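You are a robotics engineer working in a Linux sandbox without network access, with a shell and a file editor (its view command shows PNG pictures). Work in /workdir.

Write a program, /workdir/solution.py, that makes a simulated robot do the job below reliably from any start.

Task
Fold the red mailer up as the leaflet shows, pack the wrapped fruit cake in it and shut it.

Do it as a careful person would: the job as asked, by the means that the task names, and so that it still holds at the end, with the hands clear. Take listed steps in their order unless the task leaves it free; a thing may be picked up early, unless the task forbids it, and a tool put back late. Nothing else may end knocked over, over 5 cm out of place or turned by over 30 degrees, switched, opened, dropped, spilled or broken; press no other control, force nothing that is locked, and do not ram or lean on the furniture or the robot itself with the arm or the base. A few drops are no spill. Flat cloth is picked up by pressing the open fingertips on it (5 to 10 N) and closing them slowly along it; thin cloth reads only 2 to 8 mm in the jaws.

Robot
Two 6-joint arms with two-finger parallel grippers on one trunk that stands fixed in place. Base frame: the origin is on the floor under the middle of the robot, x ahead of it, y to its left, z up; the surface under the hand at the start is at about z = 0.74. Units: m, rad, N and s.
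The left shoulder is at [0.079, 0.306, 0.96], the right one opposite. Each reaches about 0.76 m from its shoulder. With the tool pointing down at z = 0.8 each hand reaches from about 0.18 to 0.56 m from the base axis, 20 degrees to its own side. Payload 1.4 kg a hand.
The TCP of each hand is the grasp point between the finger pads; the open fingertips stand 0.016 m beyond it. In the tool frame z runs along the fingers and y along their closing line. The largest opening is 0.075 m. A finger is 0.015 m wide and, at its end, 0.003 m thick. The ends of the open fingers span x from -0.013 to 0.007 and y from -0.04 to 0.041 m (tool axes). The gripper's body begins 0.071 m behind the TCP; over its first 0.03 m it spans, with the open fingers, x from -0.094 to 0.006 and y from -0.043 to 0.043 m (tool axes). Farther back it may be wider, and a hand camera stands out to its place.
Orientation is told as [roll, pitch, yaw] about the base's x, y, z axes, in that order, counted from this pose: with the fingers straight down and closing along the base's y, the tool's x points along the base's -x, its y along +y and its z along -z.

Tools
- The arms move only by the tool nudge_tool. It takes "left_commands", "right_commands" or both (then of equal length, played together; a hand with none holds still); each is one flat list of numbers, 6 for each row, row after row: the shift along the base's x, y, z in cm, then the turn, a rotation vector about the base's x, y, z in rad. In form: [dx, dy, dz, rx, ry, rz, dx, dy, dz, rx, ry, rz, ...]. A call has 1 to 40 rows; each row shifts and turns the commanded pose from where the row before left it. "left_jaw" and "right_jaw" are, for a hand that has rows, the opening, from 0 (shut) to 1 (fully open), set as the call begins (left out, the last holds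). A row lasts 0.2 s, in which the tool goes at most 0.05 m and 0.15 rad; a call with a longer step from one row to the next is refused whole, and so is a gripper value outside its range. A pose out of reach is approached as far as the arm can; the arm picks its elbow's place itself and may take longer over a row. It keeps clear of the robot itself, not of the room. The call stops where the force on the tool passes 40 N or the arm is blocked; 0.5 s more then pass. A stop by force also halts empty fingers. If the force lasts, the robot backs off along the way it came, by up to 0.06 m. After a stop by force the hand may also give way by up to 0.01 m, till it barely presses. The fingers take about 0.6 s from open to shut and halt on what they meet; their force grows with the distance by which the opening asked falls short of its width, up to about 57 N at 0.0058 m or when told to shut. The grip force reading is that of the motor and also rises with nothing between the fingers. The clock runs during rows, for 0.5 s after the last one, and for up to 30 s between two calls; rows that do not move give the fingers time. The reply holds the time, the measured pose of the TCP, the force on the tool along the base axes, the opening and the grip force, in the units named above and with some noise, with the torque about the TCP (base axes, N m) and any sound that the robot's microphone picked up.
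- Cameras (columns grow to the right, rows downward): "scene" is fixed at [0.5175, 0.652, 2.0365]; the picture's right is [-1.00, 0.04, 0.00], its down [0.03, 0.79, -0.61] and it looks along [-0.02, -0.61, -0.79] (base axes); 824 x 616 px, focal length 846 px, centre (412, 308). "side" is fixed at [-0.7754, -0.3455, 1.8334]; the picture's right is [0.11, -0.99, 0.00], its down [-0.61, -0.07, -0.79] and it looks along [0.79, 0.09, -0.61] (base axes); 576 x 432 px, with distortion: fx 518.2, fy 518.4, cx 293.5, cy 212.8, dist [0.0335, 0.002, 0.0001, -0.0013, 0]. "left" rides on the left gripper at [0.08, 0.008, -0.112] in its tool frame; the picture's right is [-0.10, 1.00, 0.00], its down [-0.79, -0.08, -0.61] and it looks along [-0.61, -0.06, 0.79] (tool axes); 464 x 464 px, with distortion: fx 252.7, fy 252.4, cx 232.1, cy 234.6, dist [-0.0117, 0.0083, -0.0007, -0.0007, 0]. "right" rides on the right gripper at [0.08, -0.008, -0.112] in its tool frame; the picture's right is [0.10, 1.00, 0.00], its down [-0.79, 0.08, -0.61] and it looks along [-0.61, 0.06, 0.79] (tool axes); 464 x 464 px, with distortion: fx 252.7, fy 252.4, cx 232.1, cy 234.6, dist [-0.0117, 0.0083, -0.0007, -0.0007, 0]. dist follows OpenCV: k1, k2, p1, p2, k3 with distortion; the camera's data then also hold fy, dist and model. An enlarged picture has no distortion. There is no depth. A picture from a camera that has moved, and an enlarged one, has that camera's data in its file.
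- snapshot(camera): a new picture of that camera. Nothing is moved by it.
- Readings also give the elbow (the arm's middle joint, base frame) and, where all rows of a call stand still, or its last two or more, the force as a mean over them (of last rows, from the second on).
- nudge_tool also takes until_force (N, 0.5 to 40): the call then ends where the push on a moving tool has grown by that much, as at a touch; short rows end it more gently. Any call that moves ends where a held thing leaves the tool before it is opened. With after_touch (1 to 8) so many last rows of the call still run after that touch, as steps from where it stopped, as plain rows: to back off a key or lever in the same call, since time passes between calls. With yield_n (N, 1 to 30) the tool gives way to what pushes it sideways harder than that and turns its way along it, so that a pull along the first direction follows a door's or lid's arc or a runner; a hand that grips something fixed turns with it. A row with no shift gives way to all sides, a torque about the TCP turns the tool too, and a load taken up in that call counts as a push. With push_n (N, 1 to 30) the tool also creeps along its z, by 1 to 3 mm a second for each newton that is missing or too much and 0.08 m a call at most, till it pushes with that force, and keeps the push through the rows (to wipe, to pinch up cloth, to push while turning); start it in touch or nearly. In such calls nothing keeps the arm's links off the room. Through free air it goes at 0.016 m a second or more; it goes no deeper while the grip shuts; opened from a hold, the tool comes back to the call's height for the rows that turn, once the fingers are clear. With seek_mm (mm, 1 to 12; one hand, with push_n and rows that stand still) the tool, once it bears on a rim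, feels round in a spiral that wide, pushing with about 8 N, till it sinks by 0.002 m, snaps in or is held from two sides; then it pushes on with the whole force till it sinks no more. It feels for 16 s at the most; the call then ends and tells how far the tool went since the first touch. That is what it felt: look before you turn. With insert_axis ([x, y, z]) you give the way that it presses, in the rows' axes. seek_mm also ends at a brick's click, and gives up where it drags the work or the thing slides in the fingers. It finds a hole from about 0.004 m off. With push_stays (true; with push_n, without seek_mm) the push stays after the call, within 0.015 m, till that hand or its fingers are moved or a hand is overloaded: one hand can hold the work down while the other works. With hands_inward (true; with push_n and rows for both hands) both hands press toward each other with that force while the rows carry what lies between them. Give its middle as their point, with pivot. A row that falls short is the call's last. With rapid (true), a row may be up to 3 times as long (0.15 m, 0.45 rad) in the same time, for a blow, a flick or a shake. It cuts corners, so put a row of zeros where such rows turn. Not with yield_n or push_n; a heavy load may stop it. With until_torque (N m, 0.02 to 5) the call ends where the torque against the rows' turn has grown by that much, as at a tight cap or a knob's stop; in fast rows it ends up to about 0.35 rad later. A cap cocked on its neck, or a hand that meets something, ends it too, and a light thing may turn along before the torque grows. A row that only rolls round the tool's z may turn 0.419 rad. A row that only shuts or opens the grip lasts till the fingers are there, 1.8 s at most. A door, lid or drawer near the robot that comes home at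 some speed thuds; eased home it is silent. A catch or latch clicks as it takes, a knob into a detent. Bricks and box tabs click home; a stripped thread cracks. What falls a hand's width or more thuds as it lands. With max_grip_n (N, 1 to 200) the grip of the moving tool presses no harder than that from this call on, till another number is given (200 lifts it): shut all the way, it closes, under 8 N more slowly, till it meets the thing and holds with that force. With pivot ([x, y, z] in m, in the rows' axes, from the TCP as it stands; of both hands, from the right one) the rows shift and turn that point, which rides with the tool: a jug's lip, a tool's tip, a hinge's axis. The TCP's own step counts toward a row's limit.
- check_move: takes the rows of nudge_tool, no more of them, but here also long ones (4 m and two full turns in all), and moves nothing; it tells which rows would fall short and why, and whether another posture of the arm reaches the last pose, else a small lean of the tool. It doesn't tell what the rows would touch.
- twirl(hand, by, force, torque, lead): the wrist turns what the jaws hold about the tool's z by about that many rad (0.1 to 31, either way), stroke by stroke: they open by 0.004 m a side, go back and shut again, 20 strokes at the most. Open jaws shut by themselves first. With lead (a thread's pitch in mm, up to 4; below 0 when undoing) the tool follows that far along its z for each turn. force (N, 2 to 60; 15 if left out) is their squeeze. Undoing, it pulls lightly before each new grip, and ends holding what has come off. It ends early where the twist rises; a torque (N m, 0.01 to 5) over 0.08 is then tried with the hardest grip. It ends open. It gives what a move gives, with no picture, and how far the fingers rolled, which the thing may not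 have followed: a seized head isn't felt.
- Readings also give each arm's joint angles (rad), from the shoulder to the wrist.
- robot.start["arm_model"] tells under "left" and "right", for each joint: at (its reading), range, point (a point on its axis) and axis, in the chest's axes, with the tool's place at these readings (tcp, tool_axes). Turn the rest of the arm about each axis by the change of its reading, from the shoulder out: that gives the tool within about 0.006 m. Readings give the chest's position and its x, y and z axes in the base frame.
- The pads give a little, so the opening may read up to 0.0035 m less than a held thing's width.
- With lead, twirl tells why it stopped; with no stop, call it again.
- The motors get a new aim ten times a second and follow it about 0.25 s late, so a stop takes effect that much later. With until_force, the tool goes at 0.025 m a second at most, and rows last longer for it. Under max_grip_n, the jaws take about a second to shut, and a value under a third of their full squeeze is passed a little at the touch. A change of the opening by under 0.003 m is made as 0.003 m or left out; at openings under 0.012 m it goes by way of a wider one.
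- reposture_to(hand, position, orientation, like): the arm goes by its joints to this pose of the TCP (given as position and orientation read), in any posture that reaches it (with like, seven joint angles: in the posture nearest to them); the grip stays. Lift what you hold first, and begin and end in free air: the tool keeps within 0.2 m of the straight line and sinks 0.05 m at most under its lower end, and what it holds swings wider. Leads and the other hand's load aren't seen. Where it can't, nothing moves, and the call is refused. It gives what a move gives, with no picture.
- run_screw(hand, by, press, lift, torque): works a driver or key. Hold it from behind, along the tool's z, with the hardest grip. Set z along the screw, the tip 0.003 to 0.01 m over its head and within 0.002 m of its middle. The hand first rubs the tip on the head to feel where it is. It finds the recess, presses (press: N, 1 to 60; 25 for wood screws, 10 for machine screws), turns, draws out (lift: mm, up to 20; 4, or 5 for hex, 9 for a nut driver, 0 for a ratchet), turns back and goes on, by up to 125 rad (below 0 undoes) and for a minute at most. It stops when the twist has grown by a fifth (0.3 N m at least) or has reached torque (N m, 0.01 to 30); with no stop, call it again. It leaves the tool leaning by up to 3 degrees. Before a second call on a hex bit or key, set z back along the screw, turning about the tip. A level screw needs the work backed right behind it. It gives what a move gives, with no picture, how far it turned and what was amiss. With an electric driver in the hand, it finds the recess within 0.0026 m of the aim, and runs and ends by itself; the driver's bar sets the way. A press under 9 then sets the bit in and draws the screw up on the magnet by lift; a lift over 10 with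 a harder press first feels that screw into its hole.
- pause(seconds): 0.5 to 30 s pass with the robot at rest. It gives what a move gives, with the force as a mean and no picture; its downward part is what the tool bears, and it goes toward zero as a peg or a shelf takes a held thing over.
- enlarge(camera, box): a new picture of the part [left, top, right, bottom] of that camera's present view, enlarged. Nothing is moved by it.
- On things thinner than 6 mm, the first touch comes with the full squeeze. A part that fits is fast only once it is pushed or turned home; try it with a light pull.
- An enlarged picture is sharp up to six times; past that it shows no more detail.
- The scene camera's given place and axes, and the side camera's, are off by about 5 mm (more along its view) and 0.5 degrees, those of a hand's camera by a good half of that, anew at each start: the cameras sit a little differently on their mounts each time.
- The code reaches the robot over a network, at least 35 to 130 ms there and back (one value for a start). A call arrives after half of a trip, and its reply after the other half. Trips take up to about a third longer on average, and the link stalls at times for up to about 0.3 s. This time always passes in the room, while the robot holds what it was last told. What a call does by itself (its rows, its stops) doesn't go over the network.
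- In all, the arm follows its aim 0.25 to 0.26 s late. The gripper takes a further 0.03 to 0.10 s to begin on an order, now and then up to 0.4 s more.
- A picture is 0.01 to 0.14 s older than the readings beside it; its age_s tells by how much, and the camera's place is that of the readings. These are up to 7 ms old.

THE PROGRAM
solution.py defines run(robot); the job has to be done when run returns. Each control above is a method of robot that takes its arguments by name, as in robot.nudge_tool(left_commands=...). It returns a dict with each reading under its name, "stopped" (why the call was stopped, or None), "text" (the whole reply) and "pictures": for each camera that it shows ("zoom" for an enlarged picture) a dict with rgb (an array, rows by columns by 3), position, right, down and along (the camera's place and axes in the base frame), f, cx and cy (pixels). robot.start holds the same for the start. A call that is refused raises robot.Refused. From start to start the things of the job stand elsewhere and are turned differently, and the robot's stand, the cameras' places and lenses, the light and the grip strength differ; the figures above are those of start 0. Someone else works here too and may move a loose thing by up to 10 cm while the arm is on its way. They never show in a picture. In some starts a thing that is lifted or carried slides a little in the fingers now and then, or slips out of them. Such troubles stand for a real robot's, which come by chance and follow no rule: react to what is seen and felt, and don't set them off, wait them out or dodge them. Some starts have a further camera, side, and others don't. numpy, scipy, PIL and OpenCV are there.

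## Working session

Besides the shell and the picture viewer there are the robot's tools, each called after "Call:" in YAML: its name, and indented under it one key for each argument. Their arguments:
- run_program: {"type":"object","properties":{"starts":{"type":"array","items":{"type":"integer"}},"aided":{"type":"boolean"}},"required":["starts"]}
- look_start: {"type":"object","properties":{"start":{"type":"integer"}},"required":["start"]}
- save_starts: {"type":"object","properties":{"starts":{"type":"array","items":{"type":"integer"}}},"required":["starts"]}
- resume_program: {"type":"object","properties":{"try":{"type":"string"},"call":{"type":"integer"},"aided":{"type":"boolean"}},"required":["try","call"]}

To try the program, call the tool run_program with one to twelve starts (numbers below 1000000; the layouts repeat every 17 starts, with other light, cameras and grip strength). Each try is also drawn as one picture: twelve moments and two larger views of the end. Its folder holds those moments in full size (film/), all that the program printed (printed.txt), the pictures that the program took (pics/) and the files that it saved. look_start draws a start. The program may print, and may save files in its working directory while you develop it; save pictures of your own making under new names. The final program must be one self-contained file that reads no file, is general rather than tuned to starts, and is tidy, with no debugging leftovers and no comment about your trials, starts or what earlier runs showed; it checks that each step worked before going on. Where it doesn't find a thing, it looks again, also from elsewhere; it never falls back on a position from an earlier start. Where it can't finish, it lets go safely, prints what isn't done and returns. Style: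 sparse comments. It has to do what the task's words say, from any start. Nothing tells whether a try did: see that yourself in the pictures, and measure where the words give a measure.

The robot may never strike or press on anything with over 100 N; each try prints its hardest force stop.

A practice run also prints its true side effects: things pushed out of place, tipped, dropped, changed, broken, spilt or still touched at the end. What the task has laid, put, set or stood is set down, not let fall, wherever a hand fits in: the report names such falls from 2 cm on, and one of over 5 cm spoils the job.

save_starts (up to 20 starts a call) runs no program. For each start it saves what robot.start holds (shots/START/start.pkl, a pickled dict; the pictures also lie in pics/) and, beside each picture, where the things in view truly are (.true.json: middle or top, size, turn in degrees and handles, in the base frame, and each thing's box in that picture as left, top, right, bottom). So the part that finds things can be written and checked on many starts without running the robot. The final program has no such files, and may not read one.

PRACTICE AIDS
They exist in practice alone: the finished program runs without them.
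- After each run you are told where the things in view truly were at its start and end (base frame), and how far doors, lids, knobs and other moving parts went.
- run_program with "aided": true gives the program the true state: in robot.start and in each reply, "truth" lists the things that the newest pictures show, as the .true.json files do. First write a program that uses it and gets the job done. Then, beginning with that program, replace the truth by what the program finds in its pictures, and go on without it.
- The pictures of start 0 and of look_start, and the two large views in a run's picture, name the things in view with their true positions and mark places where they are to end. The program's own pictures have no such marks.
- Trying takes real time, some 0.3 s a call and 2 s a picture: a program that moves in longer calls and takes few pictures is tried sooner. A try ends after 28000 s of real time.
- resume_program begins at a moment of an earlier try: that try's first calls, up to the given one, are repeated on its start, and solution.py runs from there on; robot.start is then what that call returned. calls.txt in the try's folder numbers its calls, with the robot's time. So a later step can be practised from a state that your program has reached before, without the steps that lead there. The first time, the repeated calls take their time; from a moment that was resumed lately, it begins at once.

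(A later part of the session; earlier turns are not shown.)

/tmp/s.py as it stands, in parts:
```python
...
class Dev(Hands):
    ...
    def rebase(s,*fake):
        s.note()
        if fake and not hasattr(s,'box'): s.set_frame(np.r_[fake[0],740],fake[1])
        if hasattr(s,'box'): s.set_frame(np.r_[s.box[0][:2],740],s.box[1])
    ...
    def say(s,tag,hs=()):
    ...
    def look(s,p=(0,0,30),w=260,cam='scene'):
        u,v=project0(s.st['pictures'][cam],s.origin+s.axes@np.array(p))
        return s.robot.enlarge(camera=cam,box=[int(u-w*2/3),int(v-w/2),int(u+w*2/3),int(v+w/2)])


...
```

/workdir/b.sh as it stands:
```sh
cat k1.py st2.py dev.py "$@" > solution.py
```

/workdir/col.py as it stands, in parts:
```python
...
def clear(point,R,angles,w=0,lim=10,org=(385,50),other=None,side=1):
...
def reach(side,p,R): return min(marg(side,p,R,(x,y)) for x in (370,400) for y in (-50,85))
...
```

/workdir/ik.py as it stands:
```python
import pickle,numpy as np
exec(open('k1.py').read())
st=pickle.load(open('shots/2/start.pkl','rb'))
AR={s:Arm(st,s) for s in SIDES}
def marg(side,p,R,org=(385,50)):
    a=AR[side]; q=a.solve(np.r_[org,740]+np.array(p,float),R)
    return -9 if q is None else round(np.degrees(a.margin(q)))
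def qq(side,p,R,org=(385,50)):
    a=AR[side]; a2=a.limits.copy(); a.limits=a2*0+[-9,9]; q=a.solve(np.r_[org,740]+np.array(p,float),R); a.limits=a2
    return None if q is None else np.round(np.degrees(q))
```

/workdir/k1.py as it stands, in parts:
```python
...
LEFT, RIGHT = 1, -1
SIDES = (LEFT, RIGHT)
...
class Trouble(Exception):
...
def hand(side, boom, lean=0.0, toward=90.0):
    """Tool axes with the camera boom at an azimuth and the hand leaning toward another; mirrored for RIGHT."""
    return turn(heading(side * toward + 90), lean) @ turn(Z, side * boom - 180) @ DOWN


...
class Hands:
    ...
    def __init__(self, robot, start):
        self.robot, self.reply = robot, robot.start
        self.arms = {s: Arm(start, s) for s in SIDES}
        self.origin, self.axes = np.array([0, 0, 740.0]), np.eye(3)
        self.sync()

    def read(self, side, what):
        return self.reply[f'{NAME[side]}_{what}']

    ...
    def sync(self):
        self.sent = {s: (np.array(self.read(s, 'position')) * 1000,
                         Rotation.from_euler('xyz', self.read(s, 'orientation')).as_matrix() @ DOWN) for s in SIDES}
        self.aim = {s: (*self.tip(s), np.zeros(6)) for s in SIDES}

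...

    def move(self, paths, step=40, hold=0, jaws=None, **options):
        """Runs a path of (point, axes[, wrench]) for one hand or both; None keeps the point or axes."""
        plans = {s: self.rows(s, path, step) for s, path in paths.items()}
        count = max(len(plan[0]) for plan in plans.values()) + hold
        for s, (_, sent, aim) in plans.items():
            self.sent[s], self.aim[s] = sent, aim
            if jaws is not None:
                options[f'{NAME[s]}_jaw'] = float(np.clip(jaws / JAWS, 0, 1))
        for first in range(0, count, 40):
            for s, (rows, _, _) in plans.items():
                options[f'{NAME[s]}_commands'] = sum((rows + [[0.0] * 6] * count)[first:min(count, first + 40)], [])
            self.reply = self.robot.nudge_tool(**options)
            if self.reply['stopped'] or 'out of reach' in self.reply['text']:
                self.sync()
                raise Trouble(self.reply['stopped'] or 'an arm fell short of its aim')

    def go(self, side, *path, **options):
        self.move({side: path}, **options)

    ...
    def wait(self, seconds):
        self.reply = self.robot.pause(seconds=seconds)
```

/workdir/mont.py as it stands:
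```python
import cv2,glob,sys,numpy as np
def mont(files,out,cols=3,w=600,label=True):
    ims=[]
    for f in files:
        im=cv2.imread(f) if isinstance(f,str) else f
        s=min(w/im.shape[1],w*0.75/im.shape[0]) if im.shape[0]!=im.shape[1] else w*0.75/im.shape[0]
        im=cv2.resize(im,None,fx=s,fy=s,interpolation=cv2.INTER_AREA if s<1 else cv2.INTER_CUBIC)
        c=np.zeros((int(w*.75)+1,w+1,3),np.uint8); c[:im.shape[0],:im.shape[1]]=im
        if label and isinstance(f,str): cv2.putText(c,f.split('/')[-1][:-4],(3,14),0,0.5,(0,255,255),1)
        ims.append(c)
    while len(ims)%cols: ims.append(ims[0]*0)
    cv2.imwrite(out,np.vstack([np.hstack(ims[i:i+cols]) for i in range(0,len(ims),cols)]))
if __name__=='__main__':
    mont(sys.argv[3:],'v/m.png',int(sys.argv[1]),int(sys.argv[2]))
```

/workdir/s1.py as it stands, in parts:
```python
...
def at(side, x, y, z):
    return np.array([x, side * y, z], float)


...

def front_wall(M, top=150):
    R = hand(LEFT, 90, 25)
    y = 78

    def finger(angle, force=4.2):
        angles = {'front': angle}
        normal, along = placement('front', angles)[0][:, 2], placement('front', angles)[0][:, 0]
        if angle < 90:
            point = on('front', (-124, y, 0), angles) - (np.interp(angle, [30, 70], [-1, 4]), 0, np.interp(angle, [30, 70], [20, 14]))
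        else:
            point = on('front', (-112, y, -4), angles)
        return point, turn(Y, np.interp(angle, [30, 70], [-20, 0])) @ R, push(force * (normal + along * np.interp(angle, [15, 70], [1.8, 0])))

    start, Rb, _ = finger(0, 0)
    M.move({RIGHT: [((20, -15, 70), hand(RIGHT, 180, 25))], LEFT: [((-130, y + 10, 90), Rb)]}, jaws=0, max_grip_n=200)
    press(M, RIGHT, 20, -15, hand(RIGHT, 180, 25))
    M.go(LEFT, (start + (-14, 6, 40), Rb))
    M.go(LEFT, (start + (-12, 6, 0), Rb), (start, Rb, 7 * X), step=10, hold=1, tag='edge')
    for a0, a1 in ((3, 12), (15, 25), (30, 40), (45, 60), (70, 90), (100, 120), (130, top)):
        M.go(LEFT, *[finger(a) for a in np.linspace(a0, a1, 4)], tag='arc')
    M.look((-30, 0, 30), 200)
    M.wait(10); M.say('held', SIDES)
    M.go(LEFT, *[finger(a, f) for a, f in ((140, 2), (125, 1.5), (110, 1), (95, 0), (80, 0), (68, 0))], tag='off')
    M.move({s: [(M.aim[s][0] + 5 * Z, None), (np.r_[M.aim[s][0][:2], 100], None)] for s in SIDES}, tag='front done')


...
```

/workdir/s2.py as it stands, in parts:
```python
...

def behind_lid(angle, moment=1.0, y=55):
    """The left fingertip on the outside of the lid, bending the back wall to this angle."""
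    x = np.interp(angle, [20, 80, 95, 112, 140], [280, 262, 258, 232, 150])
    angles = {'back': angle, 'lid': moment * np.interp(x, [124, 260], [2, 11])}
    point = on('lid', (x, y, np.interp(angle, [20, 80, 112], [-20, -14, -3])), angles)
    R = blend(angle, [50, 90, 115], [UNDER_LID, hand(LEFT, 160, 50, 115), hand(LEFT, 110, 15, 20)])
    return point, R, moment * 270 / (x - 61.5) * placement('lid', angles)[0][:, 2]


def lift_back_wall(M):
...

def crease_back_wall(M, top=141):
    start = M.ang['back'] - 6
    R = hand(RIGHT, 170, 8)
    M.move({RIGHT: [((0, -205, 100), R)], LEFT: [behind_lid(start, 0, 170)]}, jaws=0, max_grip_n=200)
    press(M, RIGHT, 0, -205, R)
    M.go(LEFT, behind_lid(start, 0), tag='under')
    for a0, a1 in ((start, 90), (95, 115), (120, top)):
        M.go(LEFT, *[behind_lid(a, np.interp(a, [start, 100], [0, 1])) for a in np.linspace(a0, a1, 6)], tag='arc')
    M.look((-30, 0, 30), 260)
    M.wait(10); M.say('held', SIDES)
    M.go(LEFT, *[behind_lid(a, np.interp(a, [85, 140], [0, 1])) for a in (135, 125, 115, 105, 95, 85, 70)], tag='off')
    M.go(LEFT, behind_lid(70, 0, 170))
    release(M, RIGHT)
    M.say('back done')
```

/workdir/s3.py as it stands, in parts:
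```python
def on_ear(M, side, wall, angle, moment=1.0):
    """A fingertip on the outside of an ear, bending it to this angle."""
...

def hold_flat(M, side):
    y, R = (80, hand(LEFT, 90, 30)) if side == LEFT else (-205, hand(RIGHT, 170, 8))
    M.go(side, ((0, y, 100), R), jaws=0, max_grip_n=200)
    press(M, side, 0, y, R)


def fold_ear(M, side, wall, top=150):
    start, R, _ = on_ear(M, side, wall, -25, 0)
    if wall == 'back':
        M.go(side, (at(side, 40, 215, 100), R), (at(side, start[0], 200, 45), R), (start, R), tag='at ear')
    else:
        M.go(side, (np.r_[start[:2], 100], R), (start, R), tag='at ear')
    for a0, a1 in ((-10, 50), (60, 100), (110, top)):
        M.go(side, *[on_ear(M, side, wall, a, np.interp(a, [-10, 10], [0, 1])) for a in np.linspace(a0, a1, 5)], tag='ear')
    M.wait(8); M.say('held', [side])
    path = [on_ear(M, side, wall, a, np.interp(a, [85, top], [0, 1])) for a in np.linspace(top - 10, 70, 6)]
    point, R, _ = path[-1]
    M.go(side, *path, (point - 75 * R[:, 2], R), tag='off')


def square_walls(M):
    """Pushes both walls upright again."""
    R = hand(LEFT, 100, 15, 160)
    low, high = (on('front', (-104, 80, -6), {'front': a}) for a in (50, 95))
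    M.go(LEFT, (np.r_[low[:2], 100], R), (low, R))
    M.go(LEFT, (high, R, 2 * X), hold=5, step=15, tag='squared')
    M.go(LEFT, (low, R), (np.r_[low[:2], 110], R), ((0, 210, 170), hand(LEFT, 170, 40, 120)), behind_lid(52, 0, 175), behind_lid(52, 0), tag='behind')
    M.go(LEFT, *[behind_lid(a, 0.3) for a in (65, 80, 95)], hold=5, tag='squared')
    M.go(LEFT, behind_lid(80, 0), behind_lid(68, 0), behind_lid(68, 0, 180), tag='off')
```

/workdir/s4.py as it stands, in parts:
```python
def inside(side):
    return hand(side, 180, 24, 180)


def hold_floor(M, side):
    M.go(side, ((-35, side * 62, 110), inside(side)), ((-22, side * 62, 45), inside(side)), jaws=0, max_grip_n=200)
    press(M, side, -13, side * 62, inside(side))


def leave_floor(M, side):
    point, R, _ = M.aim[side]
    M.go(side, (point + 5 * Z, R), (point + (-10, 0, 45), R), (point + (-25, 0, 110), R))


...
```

Call:
resume_program:
  try: "041_start2"
  call: 108
  aided: true

```text
start 2: the program crashed; ended at 302 s after 16 calls; force stops 0; side effects: cake box is still touched; cake box left side is still touched; cake box left inner is still touched; picture: runs/042_start2/film.png
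truly, at the start (base frame, m): red mailer middle [0.37, -0.065, 0.741], turned -117.0 degrees; wrapped fruit cake middle [0.632, 0.167, 0.759], turned 20.0 degrees; red mailer inside top [0.374, -0.066, 0.743], turned -117.0 degrees; red mailer left front ear middle [0.35, 0.095, 0.741], turned to -0.0 degrees (shut 90.0, open 0.0); red mailer right outer wall middle [0.306, -0.189, 0.741], turned to 0.0 degrees (shut 90.0, open 0.0); red mailer right front ear middle [0.228, -0.14, 0.741], turned to -0.0 degrees (shut 90.0, open 0.0); red mailer right wall top middle [0.29, -0.22, 0.741], turned to 0.0 degrees (shut 90.0, open 0.0); red mailer front wall middle [0.288, -0.022, 0.741], turned to 0.0 degrees (shut 90.0, open 0.0); red mailer right inner wall middle [0.275, -0.25, 0.741], turned to 0.0 degrees (shut 90.0, open 0.0); red mailer right back ear middle [0.391, -0.224, 0.741], turned to 0.0 degrees (shut 90.0, open 0.0); red mailer left outer wall middle [0.435, 0.06, 0.741], turned to 0.0 degrees (shut 90.0, open 0.0); red mailer left wall top middle [0.451, 0.091, 0.741], turned to 0.0 degrees (shut 90.0, open 0.0); red mailer back wall middle [0.453, -0.107, 0.741], turned to -0.0 degrees (shut 90.0, open 0.0); red mailer left inner wall middle [0.466, 0.121, 0.741], turned to 0.0 degrees (shut 90.0, open 0.0); red mailer right lid wing middle [0.48, -0.256, 0.741], turned to 0.0 degrees (shut 90.0, open 0.0); red mailer lid middle [0.534, -0.149, 0.741], turned to -0.0 degrees (shut 90.0, open 0.0)
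truly, at the end (base frame, m): red mailer middle [0.393, 0.068, 0.741], turned -97.0 degrees; wrapped fruit cake middle [0.613, 0.366, 0.759], turned 0.0 degrees; red mailer inside top [0.396, 0.067, 0.743], turned -97.0 degrees; red mailer left inner wall middle [0.402, 0.15, 0.787], turned to 102.4 degrees (shut 90.0, open 0.0); red mailer left wall top middle [0.405, 0.173, 0.807], turned to 34.2 degrees (shut 90.0, open 0.0); red mailer left outer wall middle [0.405, 0.175, 0.773], turned to 90.3 degrees (shut 90.0, open 0.0); red mailer left front ear middle [0.365, 0.176, 0.776], turned to 90.9 degrees (shut 90.0, open 0.0); red mailer right front ear middle [0.341, -0.033, 0.776], turned to 87.8 degrees (shut 90.0, open 0.0); red mailer left back ear middle [0.446, 0.166, 0.777], turned to 92.0 degrees (shut 90.0, open 0.0); red mailer right back ear middle [0.422, -0.043, 0.777], turned to 86.2 degrees (shut 90.0, open 0.0); red mailer front wall middle [0.326, 0.075, 0.772], turned to 80.0 degrees (shut 90.0, open 0.0); red mailer right outer wall middle [0.377, -0.072, 0.742], turned to 0.1 degrees (shut 90.0, open 0.0); red mailer back wall middle [0.461, 0.06, 0.772], turned to 76.1 degrees (shut 90.0, open 0.0); red mailer right wall top middle [0.373, -0.106, 0.742], turned to -0.5 degrees (shut 90.0, open 0.0); red mailer left lid wing middle [0.496, 0.177, 0.862], turned to 0.5 degrees (shut 90.0, open 0.0); red mailer right inner wall middle [0.369, -0.14, 0.742], turned to 0.4 degrees (shut 90.0, open 0.0)
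truly, parts that move: red mailer left front ear turns from 90 (shut) to 0 (open) degrees: -0 at the start, -14.6 to 145.2 on the way, 90.9 at the end; red mailer right outer wall turns from 90 (shut) to 0 (open) degrees: 0 at the start, -1.4 to 1.4 on the way, 0.1 at the end; red mailer right front ear turns from 90 (shut) to 0 (open) degrees: -0 at the start, -0.8 to 148.4 on the way, 87.8 at the end; red mailer right wall top turns from 90 (shut) to 0 (open) degrees: 0 at the start, -0.5 to 0.6 on the way, -0.5 at the end; red mailer front wall turns from 90 (shut) to 0 (open) degrees: 0 at the start, 0 to 90.5 on the way, 80 at the end; red mailer right inner wall turns from 90 (shut) to 0 (open) degrees: 0 at the start, 0 to 0.8 on the way, 0.4 at the end; red mailer right back ear turns from 90 (shut) to 0 (open) degrees: 0 at the start, -0.7 to 147 on the way, 86.2 at the end; red mailer left outer wall turns from 90 (shut) to 0 (open) degrees: 0 at the start, 0 to 91.5 on the way, 90.3 at the end
press r[-17 -66 0] e[-4 -4 -2] F[-1 -1 25] w0.0/43 box[0 0 1] 0/0 Rbe=86 Rfe=88 Lbe=80 fr=81 ba=76 Lfe=86
under l[-10 222 -11] e[2 5 -1] F[1 4 -2] w0.0/43
raised l[-12 110 109] e[0 -2 0] F[2 1 -2] w0.0/43 Lbe=87 Li=7 Lr=7 Lo=82 Lfe=88
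off l[-11 259 131] e[1 -1 1] F[1 0 0] w0.0/43 Li=1 Lr=1 Lfe=86
outside l[-6 246 69] e[2 -1 1] F[-1 0 1] w53.4/0 Lbe=80 Lo=43
roll l[-6 129 115] e[2 -9 2] F[0 1 0] w53.4/0 Lbe=89 Li=5 Lr=6 Lo=89 Lfe=89
roll l[-7 92 94] e[1 -3 2] F[1 0 3] w53.4/0 Lbe=96 Li=14 Lr=39 Lo=92 Lfe=98
roll l[-7 85 62] e[1 -2 1] F[1 -1 3] w53.6/0 Li=41 Lr=56 Lfe=93
roll l[-6 90 50] e[2 0 1] F[0 -1 3] w53.4/1 Li=72 Lr=45
down l[-4 81 33] e[4 -3 3] F[1 0 3] w53.6/0 box[1 0 1] 0/0 Lbe=92 Li=90 Lr=39 Lo=90 Lfe=90
TROUBLE close stopped in row 3 (left hand): the held thing left the tool; the commanded pose is now the measured one l[-3 86 33] e[0 0 0] F[-4 1 14] w41.8/5 Li=102 Lr=34
Traceback (most recent call last):
  File "solution.py", line 539, in run
    roll_side(M, s)
    ~~~~~~~~~^^^^^^
  File "solution.py", line 521, in roll_side
    M.go(side, (at(side, -8, 110 - w / 2, 26), R), jaws=w, hold=2, tag='close')
    ~~~~^^^^^^^^^^^^^^^^^^^^^^^^^^^^^^^^^^^^^^^^^^^^^^^^^^^^^^^^^^^^^^^^^^^^^^^
  File "solution.py", line 241, in go
    self.move({side: path}, **options)
    ~~~~~~~~~^^^^^^^^^^^^^^^^^^^^^^^^^
  File "solution.py", line 282, in move
    try: Hands.move(s,paths,**k)
         ~~~~~~~~~~^^^^^^^^^^^^^
  File "solution.py", line 238, in move
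    raise Trouble(self.reply['stopped'] or 'an arm fell short of its aim')
<run_path>.Trouble: stopped in row 3 (left hand): the held thing left the tool; the commanded pose is now the measured one
```

```bash
cd /workdir && python3 mont.py 2 700 runs/042_start2/pics/*zoom.png runs/042_start2/film/11*; tail -8 runs/042_start2/calls.txt
```

```text
117 293.5 s nudge_tool
118 295.7 s nudge_tool
119 297.1 s nudge_tool
120 298.4 s nudge_tool
121 299.4 s nudge_tool
122 299.5 s enlarge
123 300.7 s nudge_tool
124 302.2 s nudge_tool
```

View /workdir/v/m.png

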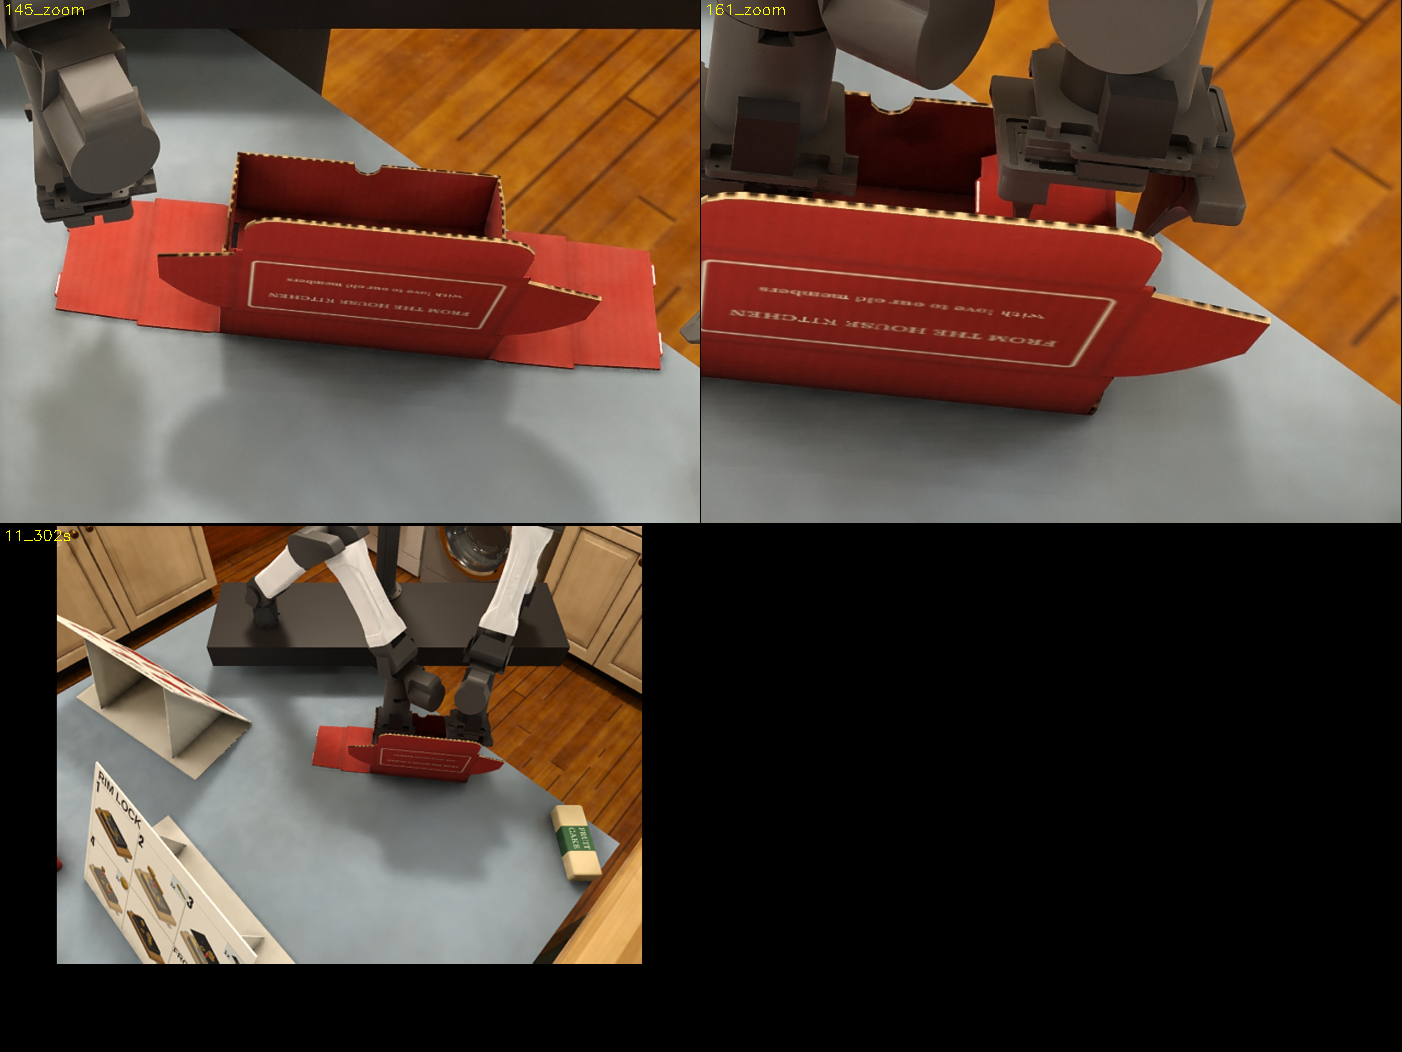

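```bash
cd /workdir
python3 - <<'EOF'
s=open('s1.py').read()
s=s.replace("def front_wall(M, top=150):","def front_wall(M, top=163):")
s=s.replace("(100, 120), (130, top)):\n        M.go(LEFT, *[finger(a) for a in np.linspace(a0, a1, 4)], tag='arc')","(100, 120), (130, 145), (150, top)):\n        M.go(LEFT, *[finger(a, np.interp(a, [120, 160], [4.2, 10])) for a in np.linspace(a0, a1, 4)], tag='arc')")
s=s.replace("((140, 2), (125, 1.5), (110, 1), (95, 0), (80, 0), (68, 0))","((152, 3), (140, 2), (125, 1.5), (110, 1), (95, 0), (80, 0))")
s=s.replace("    M.look((-30, 0, 30), 200)\n","")
open('s1.py','w').write(s)
s=open('s2.py').read()
s=s.replace("[20, 80, 95, 112, 140], [280, 262, 258, 232, 150]","[20, 80, 95, 112, 135, 146], [280, 262, 258, 232, 155, 113]")
s=s.replace("'lid': moment * np.interp(x, [124, 260], [2, 11])","'lid': min(moment, 1) * np.interp(x, [124, 260], [0, 11])")
s=s.replace("def crease_back_wall(M, top=141):","def crease_back_wall(M, top=163):")
s=s.replace("(95, 115), (120, top)):\n        M.go(LEFT, *[behind_lid(a, np.interp(a, [start, 100], [0, 1]))","(95, 115), (120, 145), (148, top)):\n        M.go(LEFT, *[behind_lid(a, np.interp(a, [start, 100, 125, 160], [0, 1, 1, 2.2]))")
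s=s.replace("(135, 125, 115, 105, 95, 85, 70)","(152, 144, 135, 125, 115, 105, 95, 85, 78)").replace("behind_lid(70, 0, 170)","behind_lid(78, 0, 170)")
open('s2.py','w').write(s)
s=open('s3.py').read()
a=s.index("def hold_flat"); b=s.index("def fold_ear")
s=s[:a]+s[b:]
s=s.replace("M.go(side, (np.r_[start[:2], 100], R), (start, R), tag='at ear')","start = start - 12 * X\n        M.go(side, (np.r_[start[:2], 100], R), (start, R), tag='at ear')")
s=s.replace("on_ear(M, side, wall, -25, 0)","on_ear(M, side, wall, -30, 0)")
s=s.replace("for a0, a1 in ((-10, 50), (60, 100), (110, top)):\n        M.go(side, *[on_ear(M, side, wall, a, np.interp(a, [-10, 10], [0, 1])) for a in np.linspace(a0, a1, 5)], tag='ear')\n    M.wait(8); M.say('held', [side])",
"M.go(side, *[on_ear(M, side, wall, a, np.interp(a, [-10, 10], [0, 1])) for a in np.linspace(-10, top, 12)], tag='ear')\n    M.wait(6)")
s=s.replace("behind_lid(52, 0, 175), behind_lid(52, 0)","behind_lid(58, 0, 175), behind_lid(58, 0)").replace("for a in (65, 80, 95)], hold=5","for a in (70, 84, 97)], hold=12").replace("hold=5, step=15, tag='squared'","hold=12, step=15, tag='squared'")
s=s.replace("M.go(LEFT, behind_lid(80, 0), behind_lid(68, 0), behind_lid(68, 0, 180), tag='off')","M.go(LEFT, behind_lid(85, 0), step=8)\n    M.go(LEFT, behind_lid(72, 0), behind_lid(72, 0, 180), tag='off')")
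open('s3.py','w').write(s)
s=open('k1.py').read()
s=s.replace("    def move(self, paths, step=40, hold=0, jaws=None, **options):","    def move(self, paths, step=40, hold=0, jaws=None, carrying=False, **options):")
s=s.replace('''                self.sync()
                raise Trouble(''','''                aims = dict(self.aim)
                self.sync()
                if 'left the tool' in self.reply['text'] and not carrying:
                    return self.move({s: [aims[s]] for s in SIDES}, step=10, hold=hold, carrying=True)
                raise Trouble(''')
open('k1.py','w').write(s)
EOF
cat > x3.py <<'EOF'


def run(robot):
    M = Dev(robot, (370, -50), 0)
    M.rebase((387, 76), -3)
    front_wall(M)
    M.rebase(); M.ang.setdefault('front', 90)
    M.go(LEFT, ((-60, 200, 150), hand(LEFT, 150, 20)))
    lift_back_wall(M)
    M.rebase(); M.ang.setdefault('back', 45)
    crease_back_wall(M)
    M.rebase()
    if not hasattr(M, 'box'): M.ang['back'] = 90
    M.go(LEFT, ((60, 240, 150), hand(LEFT, 180, 45, 120)), ((-40, 190, 130), inside(LEFT)))
    for s in (RIGHT, LEFT):
        hold_floor(M, -s)
        for wall in ('back', 'front'):
            fold_ear(M, s, wall)
        if s == LEFT:
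            square_walls(M)
        leave_floor(M, -s)
        M.go(-s, (at(-s, -40, 190, 130), None))
        if s == RIGHT: M.go(s, (at(s, -40, 190, 130), inside(s)))
        M.rebase()
    M.look((0, 0, 30), 260)
EOF
sh b.sh s1.py s2.py s3.py s4.py x3.py; python3 fake.py 2 2>&1 | cut -c1-150 | tail -3
cat > t3.py <<'EOF'
exec(open('ik.py').read()); exec(open('col.py').read())
for f in ('s1.py','s2.py','s3.py','s4.py'): exec(open(f).read())
class M: ang={'front':88,'back':88}
o=(np.array([-13,-62,5.]),inside(-1)); print(clear(*o,{'front':90,'back':92},lim=25,side=-1))
for wall in ('back','front'):
  for a in (0,60,100,150):
    p,R,f=on_ear(M,1,wall,a); print(wall,a,clear(p,R,{**M.ang,(wall+' ear',1):min(a,145)},other=o,lim=14))
for a in (58,80,97):
    p,R,f=behind_lid(a,0); print(clear(p,R,{'back':a},other=o,lim=14))
for a in (112,125,135,146,160):
    p,R,f=behind_lid(a,1); print(a,p.round(),clear(p,R,{'back':a,'front':90},other=(np.array([0,-205,5.]),hand(-1,170,8)),lim=14),reach(1,p,R),'|',clear(np.array([0,-205,5.]),hand(-1,170,8),{'back':a},side=-1,lim=20))
EOF
python3 t3.py
```

```text
behind l[186 55 168] e[0 0 0] F[0 0 1] w65.0/0
squared l[39 55 194] e[-1 0 0] F[0 0 1] w65.0/0
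off l[140 180 189] e[0 0 0] F[0 0 1] w65.0/0
floor 0@0-0; front 13@69-75; lid 8@63-63; flap 18@999-999; R front ear 15@78-78; R wing 13@63-66; table 3@0
back 0 L back ear 0@0-27
back 60 L back ear 0@0-6
back 100 L back ear 0@0-0
back 150 back 14@18-27; L back ear 0@0-3; L wing 3@78-78
front 0 L front ear 0@0-18
front 60 L front ear 0@0-21
front 100 L front ear 0@0-18
front 150 front 7@33-36; L front ear 0@0-27
flap 0@15-39
flap 0@15-45
lid 9@0-0; flap 0@9-45
112 [-13.  55. 155.] lid 0@6-18; flap 0@15-60 -9 | R inner 1@0-0; table 4@0
125 [-12.  55. 105.] lid 0@0-9 -9 | R inner 1@0-0; table 4@0
135 [-2. 55. 70.] lid 0@0-0 2 | R inner 1@0-0; table 4@0
146 [21. 55. 34.] back 1@0-0; lid 7@0-3 -9 | R inner 1@0-0; table 4@0
160 [15. 55. 23.] back 2@0-0; lid 7@0-0 -9 | R inner 1@0-0; table 4@0
```

```bash
cd /workdir && sed -i 's/blend(angle, \[50, 90, 115\], \[UNDER_LID, hand(LEFT, 160, 50, 115), hand(LEFT, 110, 15, 20)\])/blend(angle, [50, 90, 115, 145], [UNDER_LID, hand(LEFT, 160, 50, 115), hand(LEFT, 105, 14, 70), hand(LEFT, 120, 10, 150)])/' s2.py && python3 t3.py | tail -5; sh b.sh s1.py s2.py s3.py s4.py x3.py; python3 fake.py 2 2>&1 | cut -c1-150 | tail -1
```

```text
112 [-13.  55. 155.] lid 0@6-18; flap 0@12-63 23 | R inner 1@0-0; table 4@0
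125 [-12.  55. 105.] lid 0@0-15; flap 7@78-78 30 | R inner 1@0-0; table 4@0
135 [-2. 55. 70.] lid 0@0-6 38 | R inner 1@0-0; table 4@0
146 [21. 55. 34.] back 0@0-0; lid 4@6-9 42 | R inner 1@0-0; table 4@0
160 [15. 55. 23.] back 0@0-0; lid 6@3-6 45 | R inner 1@0-0; table 4@0
off l[140 180 189] e[0 0 0] F[0 0 1] w65.0/0
```

Call:
resume_program:
  try: "035_start2"
  call: 15
  aided: true

```text
start 2: the program crashed; ended at 119 s after 38 calls; force stops 1, the hardest at 43 N; side effects: cake box lid is still touched; cake box right inner is still touched; picture: runs/043_start2/film.png
truly, at the start (base frame, m): red mailer middle [0.37, -0.065, 0.741], turned -117.0 degrees; wrapped fruit cake middle [0.632, 0.167, 0.759], turned 20.0 degrees; red mailer inside top [0.374, -0.066, 0.743], turned -117.0 degrees; red mailer left front ear middle [0.35, 0.095, 0.741], turned to -0.0 degrees (shut 90.0, open 0.0); red mailer right outer wall middle [0.306, -0.189, 0.741], turned to 0.0 degrees (shut 90.0, open 0.0); red mailer right front ear middle [0.228, -0.14, 0.741], turned to -0.0 degrees (shut 90.0, open 0.0); red mailer right wall top middle [0.29, -0.22, 0.741], turned to 0.0 degrees (shut 90.0, open 0.0); red mailer front wall middle [0.288, -0.022, 0.741], turned to 0.0 degrees (shut 90.0, open 0.0); red mailer right inner wall middle [0.275, -0.25, 0.741], turned to 0.0 degrees (shut 90.0, open 0.0); red mailer right back ear middle [0.391, -0.224, 0.741], turned to 0.0 degrees (shut 90.0, open 0.0); red mailer left outer wall middle [0.435, 0.06, 0.741], turned to 0.0 degrees (shut 90.0, open 0.0); red mailer left wall top middle [0.451, 0.091, 0.741], turned to 0.0 degrees (shut 90.0, open 0.0); red mailer back wall middle [0.453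, -0.107, 0.741], turned to -0.0 degrees (shut 90.0, open 0.0); red mailer left inner wall middle [0.466, 0.121, 0.741], turned to 0.0 degrees (shut 90.0, open 0.0); red mailer right lid wing middle [0.48, -0.256, 0.741], turned to 0.0 degrees (shut 90.0, open 0.0); red mailer lid middle [0.534, -0.149, 0.741], turned to -0.0 degrees (shut 90.0, open 0.0)
truly, at the end (base frame, m): red mailer middle [0.392, 0.066, 0.741], turned -99.0 degrees; wrapped fruit cake middle [0.613, 0.366, 0.759], turned 0.0 degrees; red mailer inside top [0.396, 0.066, 0.743], turned -99.0 degrees; red mailer right inner wall middle [0.361, -0.14, 0.741], turned to 0.4 degrees (shut 90.0, open 0.0); red mailer right wall top middle [0.366, -0.106, 0.742], turned to -0.4 degrees (shut 90.0, open 0.0); red mailer left lid wing middle [0.365, 0.192, 0.801], turned to 0.0 degrees (shut 90.0, open 0.0); red mailer right outer wall middle [0.371, -0.072, 0.742], turned to 0.0 degrees (shut 90.0, open 0.0); red mailer lid middle [0.348, 0.073, 0.8], turned to 15.0 degrees (shut 90.0, open 0.0); red mailer front wall middle [0.332, 0.076, 0.773], turned to 90.7 degrees (shut 90.0, open 0.0); red mailer right back ear middle [0.414, -0.07, 0.765], turned to -15.2 degrees (shut 90.0, open 0.0); red mailer back wall middle [0.428, 0.061, 0.76], turned to 143.7 degrees (shut 90.0, open 0.0); red mailer left front ear middle [0.335, 0.204, 0.772], turned to -35.2 degrees (shut 90.0, open 0.0); red mailer left back ear middle [0.453, 0.19, 0.765], turned to -15.1 degrees (shut 90.0, open 0.0); red mailer left outer wall middle [0.413, 0.205, 0.742], turned to 0.1 degrees (shut 90.0, open 0.0); red mailer right lid wing middle [0.329, -0.046, 0.801], turned to -1.1 degrees (shut 90.0, open 0.0); red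 mailer right front ear middle [0.297, -0.048, 0.772], turned to -35.2 degrees (shut 90.0, open 0.0)
truly, parts that move: red mailer left front ear turns from 90 (shut) to 0 (open) degrees: -0 at the start, -64.2 to 0.1 on the way, -35.2 at the end; red mailer right outer wall turns from 90 (shut) to 0 (open) degrees: 0 at the start, 0 to 2.3 on the way, 0 at the end; red mailer right front ear turns from 90 (shut) to 0 (open) degrees: -0 at the start, -64.2 to -0 on the way, -35.2 at the end; red mailer right wall top turns from 90 (shut) to 0 (open) degrees: 0 at the start, -0.5 to 1 on the way, -0.4 at the end; red mailer front wall turns from 90 (shut) to 0 (open) degrees: 0 at the start, 0 to 156.6 on the way, 90.7 at the end; red mailer right inner wall turns from 90 (shut) to 0 (open) degrees: 0 at the start, 0 to 0.8 on the way, 0.4 at the end; red mailer right back ear turns from 90 (shut) to 0 (open) degrees: 0 at the start, -15.2 to 0.1 on the way, -15.2 at the end; red mailer left outer wall turns from 90 (shut) to 0 (open) degrees: 0 at the start, -0.7 to 0.3 on the way, 0.1 at the end
 -6 -5] F[0 -3 24] w0.0/43 Lfe=-64 Rfe=-64 fr=157
off l[-76 78 49] e[2 0 0] F[2 -1 -1] w0.0/43 Lfe=-35 Rfe=-35 fr=93
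front done l[-77 78 99] e[0 0 -1] F[0 0 0] w0.0/43 r[20 -16 99] e[0 -1 -1] F[0 0 -1] w0.0/43
gripped r[-59 -46 26] e[1 -1 0] F[0 0 0] w2.2/34 box[0 -1 2] 0/0
tilt r[-60 -50 48] e[0 -1 0] F[1 2 0] w2.2/35 box[-2 -4 27] 0/7 fr=91
under l[282 71 16] e[2 3 0] F[-1 1 0] w0.0/43 box[0 -8 26] -1/7
lowered r[-62 -48 28] e[-2 -3 2] F[-1 -3 0] w2.2/35 box[-1 -7 7] -2/3 fr=96
pinned r[-65 -44 0] e[-1 1 -2] F[0 1 22] w62.2/0 box[-1 -7 1] -2/0 fr=93 ba=4 li=3
arc l[35 59 193] e[5 4 -2] F[1 2 1] w0.0/43 box[4 -11 1] -5/0 ba=98 li=8
back l[248 56 107] e[0 1 0] F[-3 -1 0] w0.0/43 ba=48 li=1
press r[0 -210 -2] e[0 -5 -2] F[1 0 20] w0.0/43 box[0 0 2] 0/0
under l[236 57 128] e[3 2 -1] F[2 1 0] w0.0/43 box[0 0 9] 0/3 Ro=2
arc l[54 57 200] e[1 2 1] F[3 1 0] w0.0/43 box[0 0 11] 0/4 Rbe=-2 ba=94 li=6
arc l[-18 56 144] e[-3 1 1] F[0 0 0] w0.0/43 box[0 0 2] 0/0 Ro=0 ba=116
arc l[-15 61 43] e[-34 6 7] F[-4 -2 32] w0.0/43 box[0 0 1] 0/0 Rbe=-6 Lbe=-5 ba=141 li=20
TROUBLE arc stopped in row 3 (left hand): the force on the tool passed its limit at 43 N (the readings are from after the stop); the commanded pose is now the measured one l[-15 60 47] e[0 0 0] F[0 -2 16] w0.0/43 box[-1 0 1] 0/0 Rbe=-15 Lbe=-15 fr=91 ba=144 li=15
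Traceback (most recent call last):
  File "solution.py", line 533, in run
    crease_back_wall(M)
    ~~~~~~~~~~~~~~~~^^^
  File "solution.py", line 431, in crease_back_wall
    M.go(LEFT, *[behind_lid(a, np.interp(a, [start, 100, 125, 160], [0, 1, 1, 2.2])) for a in np.linspace(a0, a1, 6)], tag='arc')
    ~~~~^^^^^^^^^^^^^^^^^^^^^^^^^^^^^^^^^^^^^^^^^^^^^^^^^^^^^^^^^^^^^^^^^^^^^^^^^^^^^^^^^^^^^^^^^^^^^^^^^^^^^^^^^^^^^^^^^^^^^^^^^
  File "solution.py", line 244, in go
    self.move({side: path}, **options)
    ~~~~~~~~~^^^^^^^^^^^^^^^^^^^^^^^^^
  File "solution.py", line 285, in move
    try: Hands.move(s,paths,**k)
         ~~~~~~~~~~^^^^^^^^^^^^^
  File "solution.py", line 241, in move
    raise Trouble(self.reply['stopped'] or 'an arm fell short of its aim')
<run_path>.Trouble: stopped in row 3 (left hand): the force on the tool passed its limit at 43 N (the readings are from after the stop); the commanded pose is now the measured one
```

```bash
cd /workdir
python3 - <<'EOF'
s=open('s1.py').read()
s=s.replace("top=163","top=156").replace("[120, 160], [4.2, 10]","[120, 156], [4.2, 7.5]").replace("((152, 3), (140, 2)","((148, 3), (140, 2)")
s=s.replace("for a0, a1 in ((3, 12), (15, 25), (30, 40), (45, 60), (70, 90), (100, 120), (130, 145), (150, top)):\n        M.go(LEFT, *[finger(a, np.interp(a, [120, 156], [4.2, 7.5])) for a in np.linspace(a0, a1, 4)], tag='arc')",
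"for a0, a1, n in ((3, 60, 16), (70, top, 12)):\n        M.go(LEFT, *[finger(a, np.interp(a, [120, 156], [4.2, 7.5])) for a in np.linspace(a0, a1, n)], tag='arc')")
open('s1.py','w').write(s)
s=open('s2.py').read()
s=s.replace("def behind_lid(angle, moment=1.0, y=55):","def behind_lid(angle, moment=1.0, y=55, x=None):")
s=s.replace("x = np.interp(angle, [20, 80, 95, 112, 135, 146], [280, 262, 258, 232, 155, 113])","x = x or np.interp(angle, [20, 80, 95, 112], [280, 262, 258, 232])")
a=s.index("    for a0, a1 in ((start, 90)"); b=s.index("    M.go(LEFT, behind_lid(78, 0, 170))")
s=s[:a]+'''    M.go(LEFT, *[behind_lid(a, np.interp(a, [start, 100], [0, 1])) for a in np.linspace(start, 122, 10)], tag='arc')
    slide = [behind_lid(122, 0.8, x=x) for x in (200, 170, 140, 113)]
    M.go(LEFT, *slide, step=15, tag='slid')
    M.go(LEFT, *[behind_lid(a, np.interp(a, [122, top], [0.9, 1.45]), x=113) for a in np.linspace(126, top, 6)], tag='pressed')
    M.wait(10); M.say('held', SIDES)
    M.go(LEFT, *[behind_lid(a, 0.6, x=113) for a in (148, 140, 130)], *slide[::-1],
         *[behind_lid(a, np.interp(a, [90, 140], [0, 1])) for a in (122, 114, 106, 100, 94, 88, 82, 78)], tag='off')
'''+s[b:]
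s=s.replace("top=163","top=156")
open('s2.py','w').write(s)
EOF
sh b.sh s1.py s2.py s3.py s4.py x3.py; python3 fake.py 2 2>&1 | cut -c1-150 | tail -1
```

```text
off l[140 180 189] e[0 0 0] F[0 0 1] w65.0/0
```

Call:
resume_program:
  try: "035_start2"
  call: 15
  aided: true

```text
start 2: the program crashed; ended at 216 s after 62 calls; force stops 0; side effects: cake box is still touched; picture: runs/044_start2/film.png
truly, at the start (base frame, m): red mailer middle [0.37, -0.065, 0.741], turned -117.0 degrees; wrapped fruit cake middle [0.632, 0.167, 0.759], turned 20.0 degrees; red mailer inside top [0.374, -0.066, 0.743], turned -117.0 degrees; red mailer left front ear middle [0.35, 0.095, 0.741], turned to -0.0 degrees (shut 90.0, open 0.0); red mailer right outer wall middle [0.306, -0.189, 0.741], turned to 0.0 degrees (shut 90.0, open 0.0); red mailer right front ear middle [0.228, -0.14, 0.741], turned to -0.0 degrees (shut 90.0, open 0.0); red mailer right wall top middle [0.29, -0.22, 0.741], turned to 0.0 degrees (shut 90.0, open 0.0); red mailer front wall middle [0.288, -0.022, 0.741], turned to 0.0 degrees (shut 90.0, open 0.0); red mailer right inner wall middle [0.275, -0.25, 0.741], turned to 0.0 degrees (shut 90.0, open 0.0); red mailer right back ear middle [0.391, -0.224, 0.741], turned to 0.0 degrees (shut 90.0, open 0.0); red mailer left outer wall middle [0.435, 0.06, 0.741], turned to 0.0 degrees (shut 90.0, open 0.0); red mailer left wall top middle [0.451, 0.091, 0.741], turned to 0.0 degrees (shut 90.0, open 0.0); red mailer back wall middle [0.453, -0.107, 0.741], turned to -0.0 degrees (shut 90.0, open 0.0); red mailer left inner wall middle [0.466, 0.121, 0.741], turned to 0.0 degrees (shut 90.0, open 0.0); red mailer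 right lid wing middle [0.48, -0.256, 0.741], turned to 0.0 degrees (shut 90.0, open 0.0); red mailer lid middle [0.534, -0.149, 0.741], turned to -0.0 degrees (shut 90.0, open 0.0)
truly, at the end (base frame, m): red mailer middle [0.389, 0.065, 0.741], turned -98.0 degrees; wrapped fruit cake middle [0.613, 0.366, 0.759], turned 0.0 degrees; red mailer inside top [0.393, 0.065, 0.743], turned -98.0 degrees; red mailer right front ear middle [0.33, -0.033, 0.779], turned to 87.6 degrees (shut 90.0, open 0.0); red mailer front wall middle [0.318, 0.075, 0.771], turned to 71.7 degrees (shut 90.0, open 0.0); red mailer right outer wall middle [0.369, -0.073, 0.742], turned to 0.1 degrees (shut 90.0, open 0.0); red mailer left front ear middle [0.359, 0.177, 0.779], turned to 88.0 degrees (shut 90.0, open 0.0); red mailer back wall middle [0.454, 0.056, 0.773], turned to 82.4 degrees (shut 90.0, open 0.0); red mailer right wall top middle [0.365, -0.108, 0.742], turned to -0.5 degrees (shut 90.0, open 0.0); red mailer right back ear middle [0.448, -0.073, 0.77], turned to -27.9 degrees (shut 90.0, open 0.0); red mailer right inner wall middle [0.36, -0.142, 0.742], turned to 0.5 degrees (shut 90.0, open 0.0); red mailer right lid wing middle [0.448, -0.065, 0.864], turned to 0.5 degrees (shut 90.0, open 0.0); red mailer lid middle [0.465, 0.055, 0.864], turned to 0.9 degrees (shut 90.0, open 0.0); red mailer left outer wall middle [0.409, 0.204, 0.742], turned to 0.0 degrees (shut 90.0, open 0.0); red mailer left lid wing middle [0.482, 0.174, 0.864], turned to 0.1 degrees (shut 90.0, open 0.0); red mailer left wall top middle [0.414, 0.239, 0.742], turned to 0.1 degrees (shut 90.0, open 0.0)
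truly, parts that move: red mailer left front ear turns from 90 (shut) to 0 (open) degrees: -0 at the start, -16.9 to 149.8 on the way, 88 at the end; red mailer right outer wall turns from 90 (shut) to 0 (open) degrees: 0 at the start, -0.1 to 2.4 on the way, 0.1 at the end; red mailer right front ear turns from 90 (shut) to 0 (open) degrees: -0 at the start, -16.9 to 149.3 on the way, 87.6 at the end; red mailer right wall top turns from 90 (shut) to 0 (open) degrees: 0 at the start, -0.6 to 1.2 on the way, -0.5 at the end; red mailer front wall turns from 90 (shut) to 0 (open) degrees: 0 at the start, 0 to 142.4 on the way, 71.7 at the end; red mailer right inner wall turns from 90 (shut) to 0 (open) degrees: 0 at the start, 0 to 0.7 on the way, 0.5 at the end; red mailer right back ear turns from 90 (shut) to 0 (open) degrees: 0 at the start, -55 to 0.3 on the way, -27.9 at the end; red mailer left outer wall turns from 90 (shut) to 0 (open) degrees: 0 at the start, -0.8 to 0.7 on the way, 0 at the end
1 1] F[-3 0 1] w0.0/43 ba=48 li=1
press r[0 -209 -2] e[0 -4 -2] F[1 0 24] w0.0/43 box[0 0 2] 0/0
under l[234 58 131] e[2 3 2] F[3 1 -1] w0.0/43 box[0 0 12] 0/4 Ro=2 ba=46
arc l[-50 57 140] e[-12 2 0] F[0 1 3] w0.0/43 box[0 0 1] 0/0 Ro=0 ba=125 li=7
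slid l[25 55 49] e[-13 0 1] F[0 -1 5] w0.0/43 ba=130 li=1
pressed l[12 58 34] e[-4 3 8] F[0 -2 27] w0.0/43 Rbe=-10 Lbe=-10 ba=143
held l[8 57 26] e[-9 2 0] F[0 -1 16] w0.0/43 r[0 -209 -2] e[0 -4 -2] F[1 -1 23] w0.0/43 Rbe=-55 Lbe=-55 fr=81 ba=155 li=-2
off l[119 55 195] e[0 0 0] F[0 0 0] w0.0/43 box[-3 1 2] 1/0 Rbe=-28 Lbe=-27 ba=93 li=2
back done box[-3 1 1] 1/0
press l[-20 66 -1] e[-7 4 -3] F[-2 0 28] w0.0/43 box[0 0 1] -0/0
at ear r[83 -133 29] e[-1 1 0] F[-3 -2 1] w0.0/43 box[0 1 1] -0/0 Rbe=-46 ba=83
ear r[47 -75 41] e[4 1 5] F[0 0 1] w0.0/43 Rbe=-28
off r[7 -175 79] e[2 2 1] F[1 1 -1] w0.0/43
at ear r[-101 -131 33] e[0 2 1] F[1 -1 1] w0.0/43
ear r[-49 -77 40] e[-4 0 1] F[1 -1 0] w0.0/43 Rfe=148 fr=72
off r[-50 -135 116] e[1 0 -1] F[0 0 0] w0.0/43 Rfe=88
press r[-18 -65 0] e[-5 -3 -3] F[-2 -1 27] w0.0/43 box[0 0 1] -0/0
at ear l[88 136 22] e[0 3 -2] F[1 0 -1] w0.0/43 box[0 -1 1] -0/0 Lbe=-40
ear l[47 78 39] e[3 1 2] F[-1 1 1] w0.0/43 Lbe=-28
off l[6 177 78] e[1 0 0] F[1 0 -2] w0.0/43
at ear l[-106 133 28] e[0 -1 2] F[1 -1 0] w0.0/43
ear l[-53 77 39] e[-2 0 -2] F[2 1 0] w0.0/43 Lfe=150
off l[-49 136 116] e[2 0 -1] F[0 0 0] w0.0/43 Lfe=88
TROUBLE None an arm fell short of its aim l[-86 91 103] e[0 0 0] F[0 0 1] w0.0/43 <left hand out of reach, approached as far as the arm can: row 17 (row 17: the arm would meet the other arm; short by 0.003 m and 0.105 rad)>
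Traceback (most recent call last):
  File "solution.py", line 544, in run
    square_walls(M)
    ~~~~~~~~~~~~^^^
  File "solution.py", line 473, in square_walls
    M.go(LEFT, (np.r_[low[:2], 100], R), (low, R))
    ~~~~^^^^^^^^^^^^^^^^^^^^^^^^^^^^^^^^^^^^^^^^^^
  File "solution.py", line 244, in go
    self.move({side: path}, **options)
    ~~~~~~~~~^^^^^^^^^^^^^^^^^^^^^^^^^
  File "solution.py", line 285, in move
    try: Hands.move(s,paths,**k)
         ~~~~~~~~~~^^^^^^^^^^^^^
  File "solution.py", line 241, in move
    raise Trouble(self.reply['stopped'] or 'an arm fell short of its aim')
<run_path>.Trouble: an arm fell short of its aim
```

```bash
cd /workdir && d=$(ls -d runs/* | tail -1); head -22 $d/printed.txt | cut -c1-170; tail -1 $d/calls.txt
```

```text
press r[19 -21 -4] e[-1 -6 -5] F[-1 -2 25] w0.0/43 box[0 0 1] 0/0
edge l[-123 83 -20] e[0 5 0] F[-9 3 6] w0.0/42 box[1 0 1] 0/0
arc l[-99 84 39] e[-2 6 -1] F[-5 0 -1] w0.0/43 box[3 0 1] -1/0 fr=53
arc l[-26 82 28] e[-8 4 1] F[-5 0 12] w0.0/43 box[3 0 1] -2/0 Lfe=-11 Rfe=-11 fr=141
held l[-25 82 28] e[-7 4 1] F[-4 0 11] w0.0/43 r[21 -20 -4] e[1 -5 -5] F[1 -3 24] w0.0/43 Lfe=-17 Rfe=-17
off l[-76 81 48] e[2 3 0] F[1 1 0] w0.0/43 box[3 1 1] -2/0 Lfe=-5 Rfe=-5 fr=85
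front done l[-75 80 100] e[3 2 0] F[0 0 0] w0.0/43 r[20 -16 97] e[0 -1 -3] F[2 1 -1] w0.0/43 box[3 1 2] -2/0
gripped r[-64 -44 26] e[0 1 1] F[0 0 1] w2.2/35 box[-1 0 2] 0/0
tilt r[-64 -50 48] e[0 0 -1] F[1 1 0] w2.2/34 box[-2 -5 25] 0/7 fr=82
under l[282 72 16] e[2 4 0] F[4 1 -2] w0.0/43 box[-1 -9 24] -1/6
lowered r[-66 -48 28] e[-2 -3 2] F[-3 -5 2] w2.2/35 box[-1 -8 5] -2/2 fr=87
pinned r[-67 -44 0] e[-3 1 -2] F[0 2 22] w62.1/0 box[-1 -9 1] -2/0 fr=84 ba=3 li=2
arc l[32 58 194] e[3 3 -2] F[0 1 0] w0.0/43 box[3 -13 1] -5/0 ba=99 li=8
back l[250 56 109] e[2 1 1] F[-3 0 1] w0.0/43 ba=48 li=1
press r[0 -209 -2] e[0 -4 -2] F[1 0 24] w0.0/43 box[0 0 2] 0/0
under l[234 58 131] e[2 3 2] F[3 1 -1] w0.0/43 box[0 0 12] 0/4 Ro=2 ba=46
arc l[-50 57 140] e[-12 2 0] F[0 1 3] w0.0/43 box[0 0 1] 0/0 Ro=0 ba=125 li=7
slid l[25 55 49] e[-13 0 1] F[0 -1 5] w0.0/43 ba=130 li=1
pressed l[12 58 34] e[-4 3 8] F[0 -2 27] w0.0/43 Rbe=-10 Lbe=-10 ba=143
held l[8 57 26] e[-9 2 0] F[0 -1 16] w0.0/43 r[0 -209 -2] e[0 -4 -2] F[1 -1 23] w0.0/43 Rbe=-55 Lbe=-55 fr=81 ba=155 li=-2
off l[119 55 195] e[0 0 0] F[0 0 0] w0.0/43 box[-3 1 2] 1/0 Rbe=-28 Lbe=-27 ba=93 li=2
back done box[-3 1 1] 1/0
77 216.0 s nudge_tool
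```

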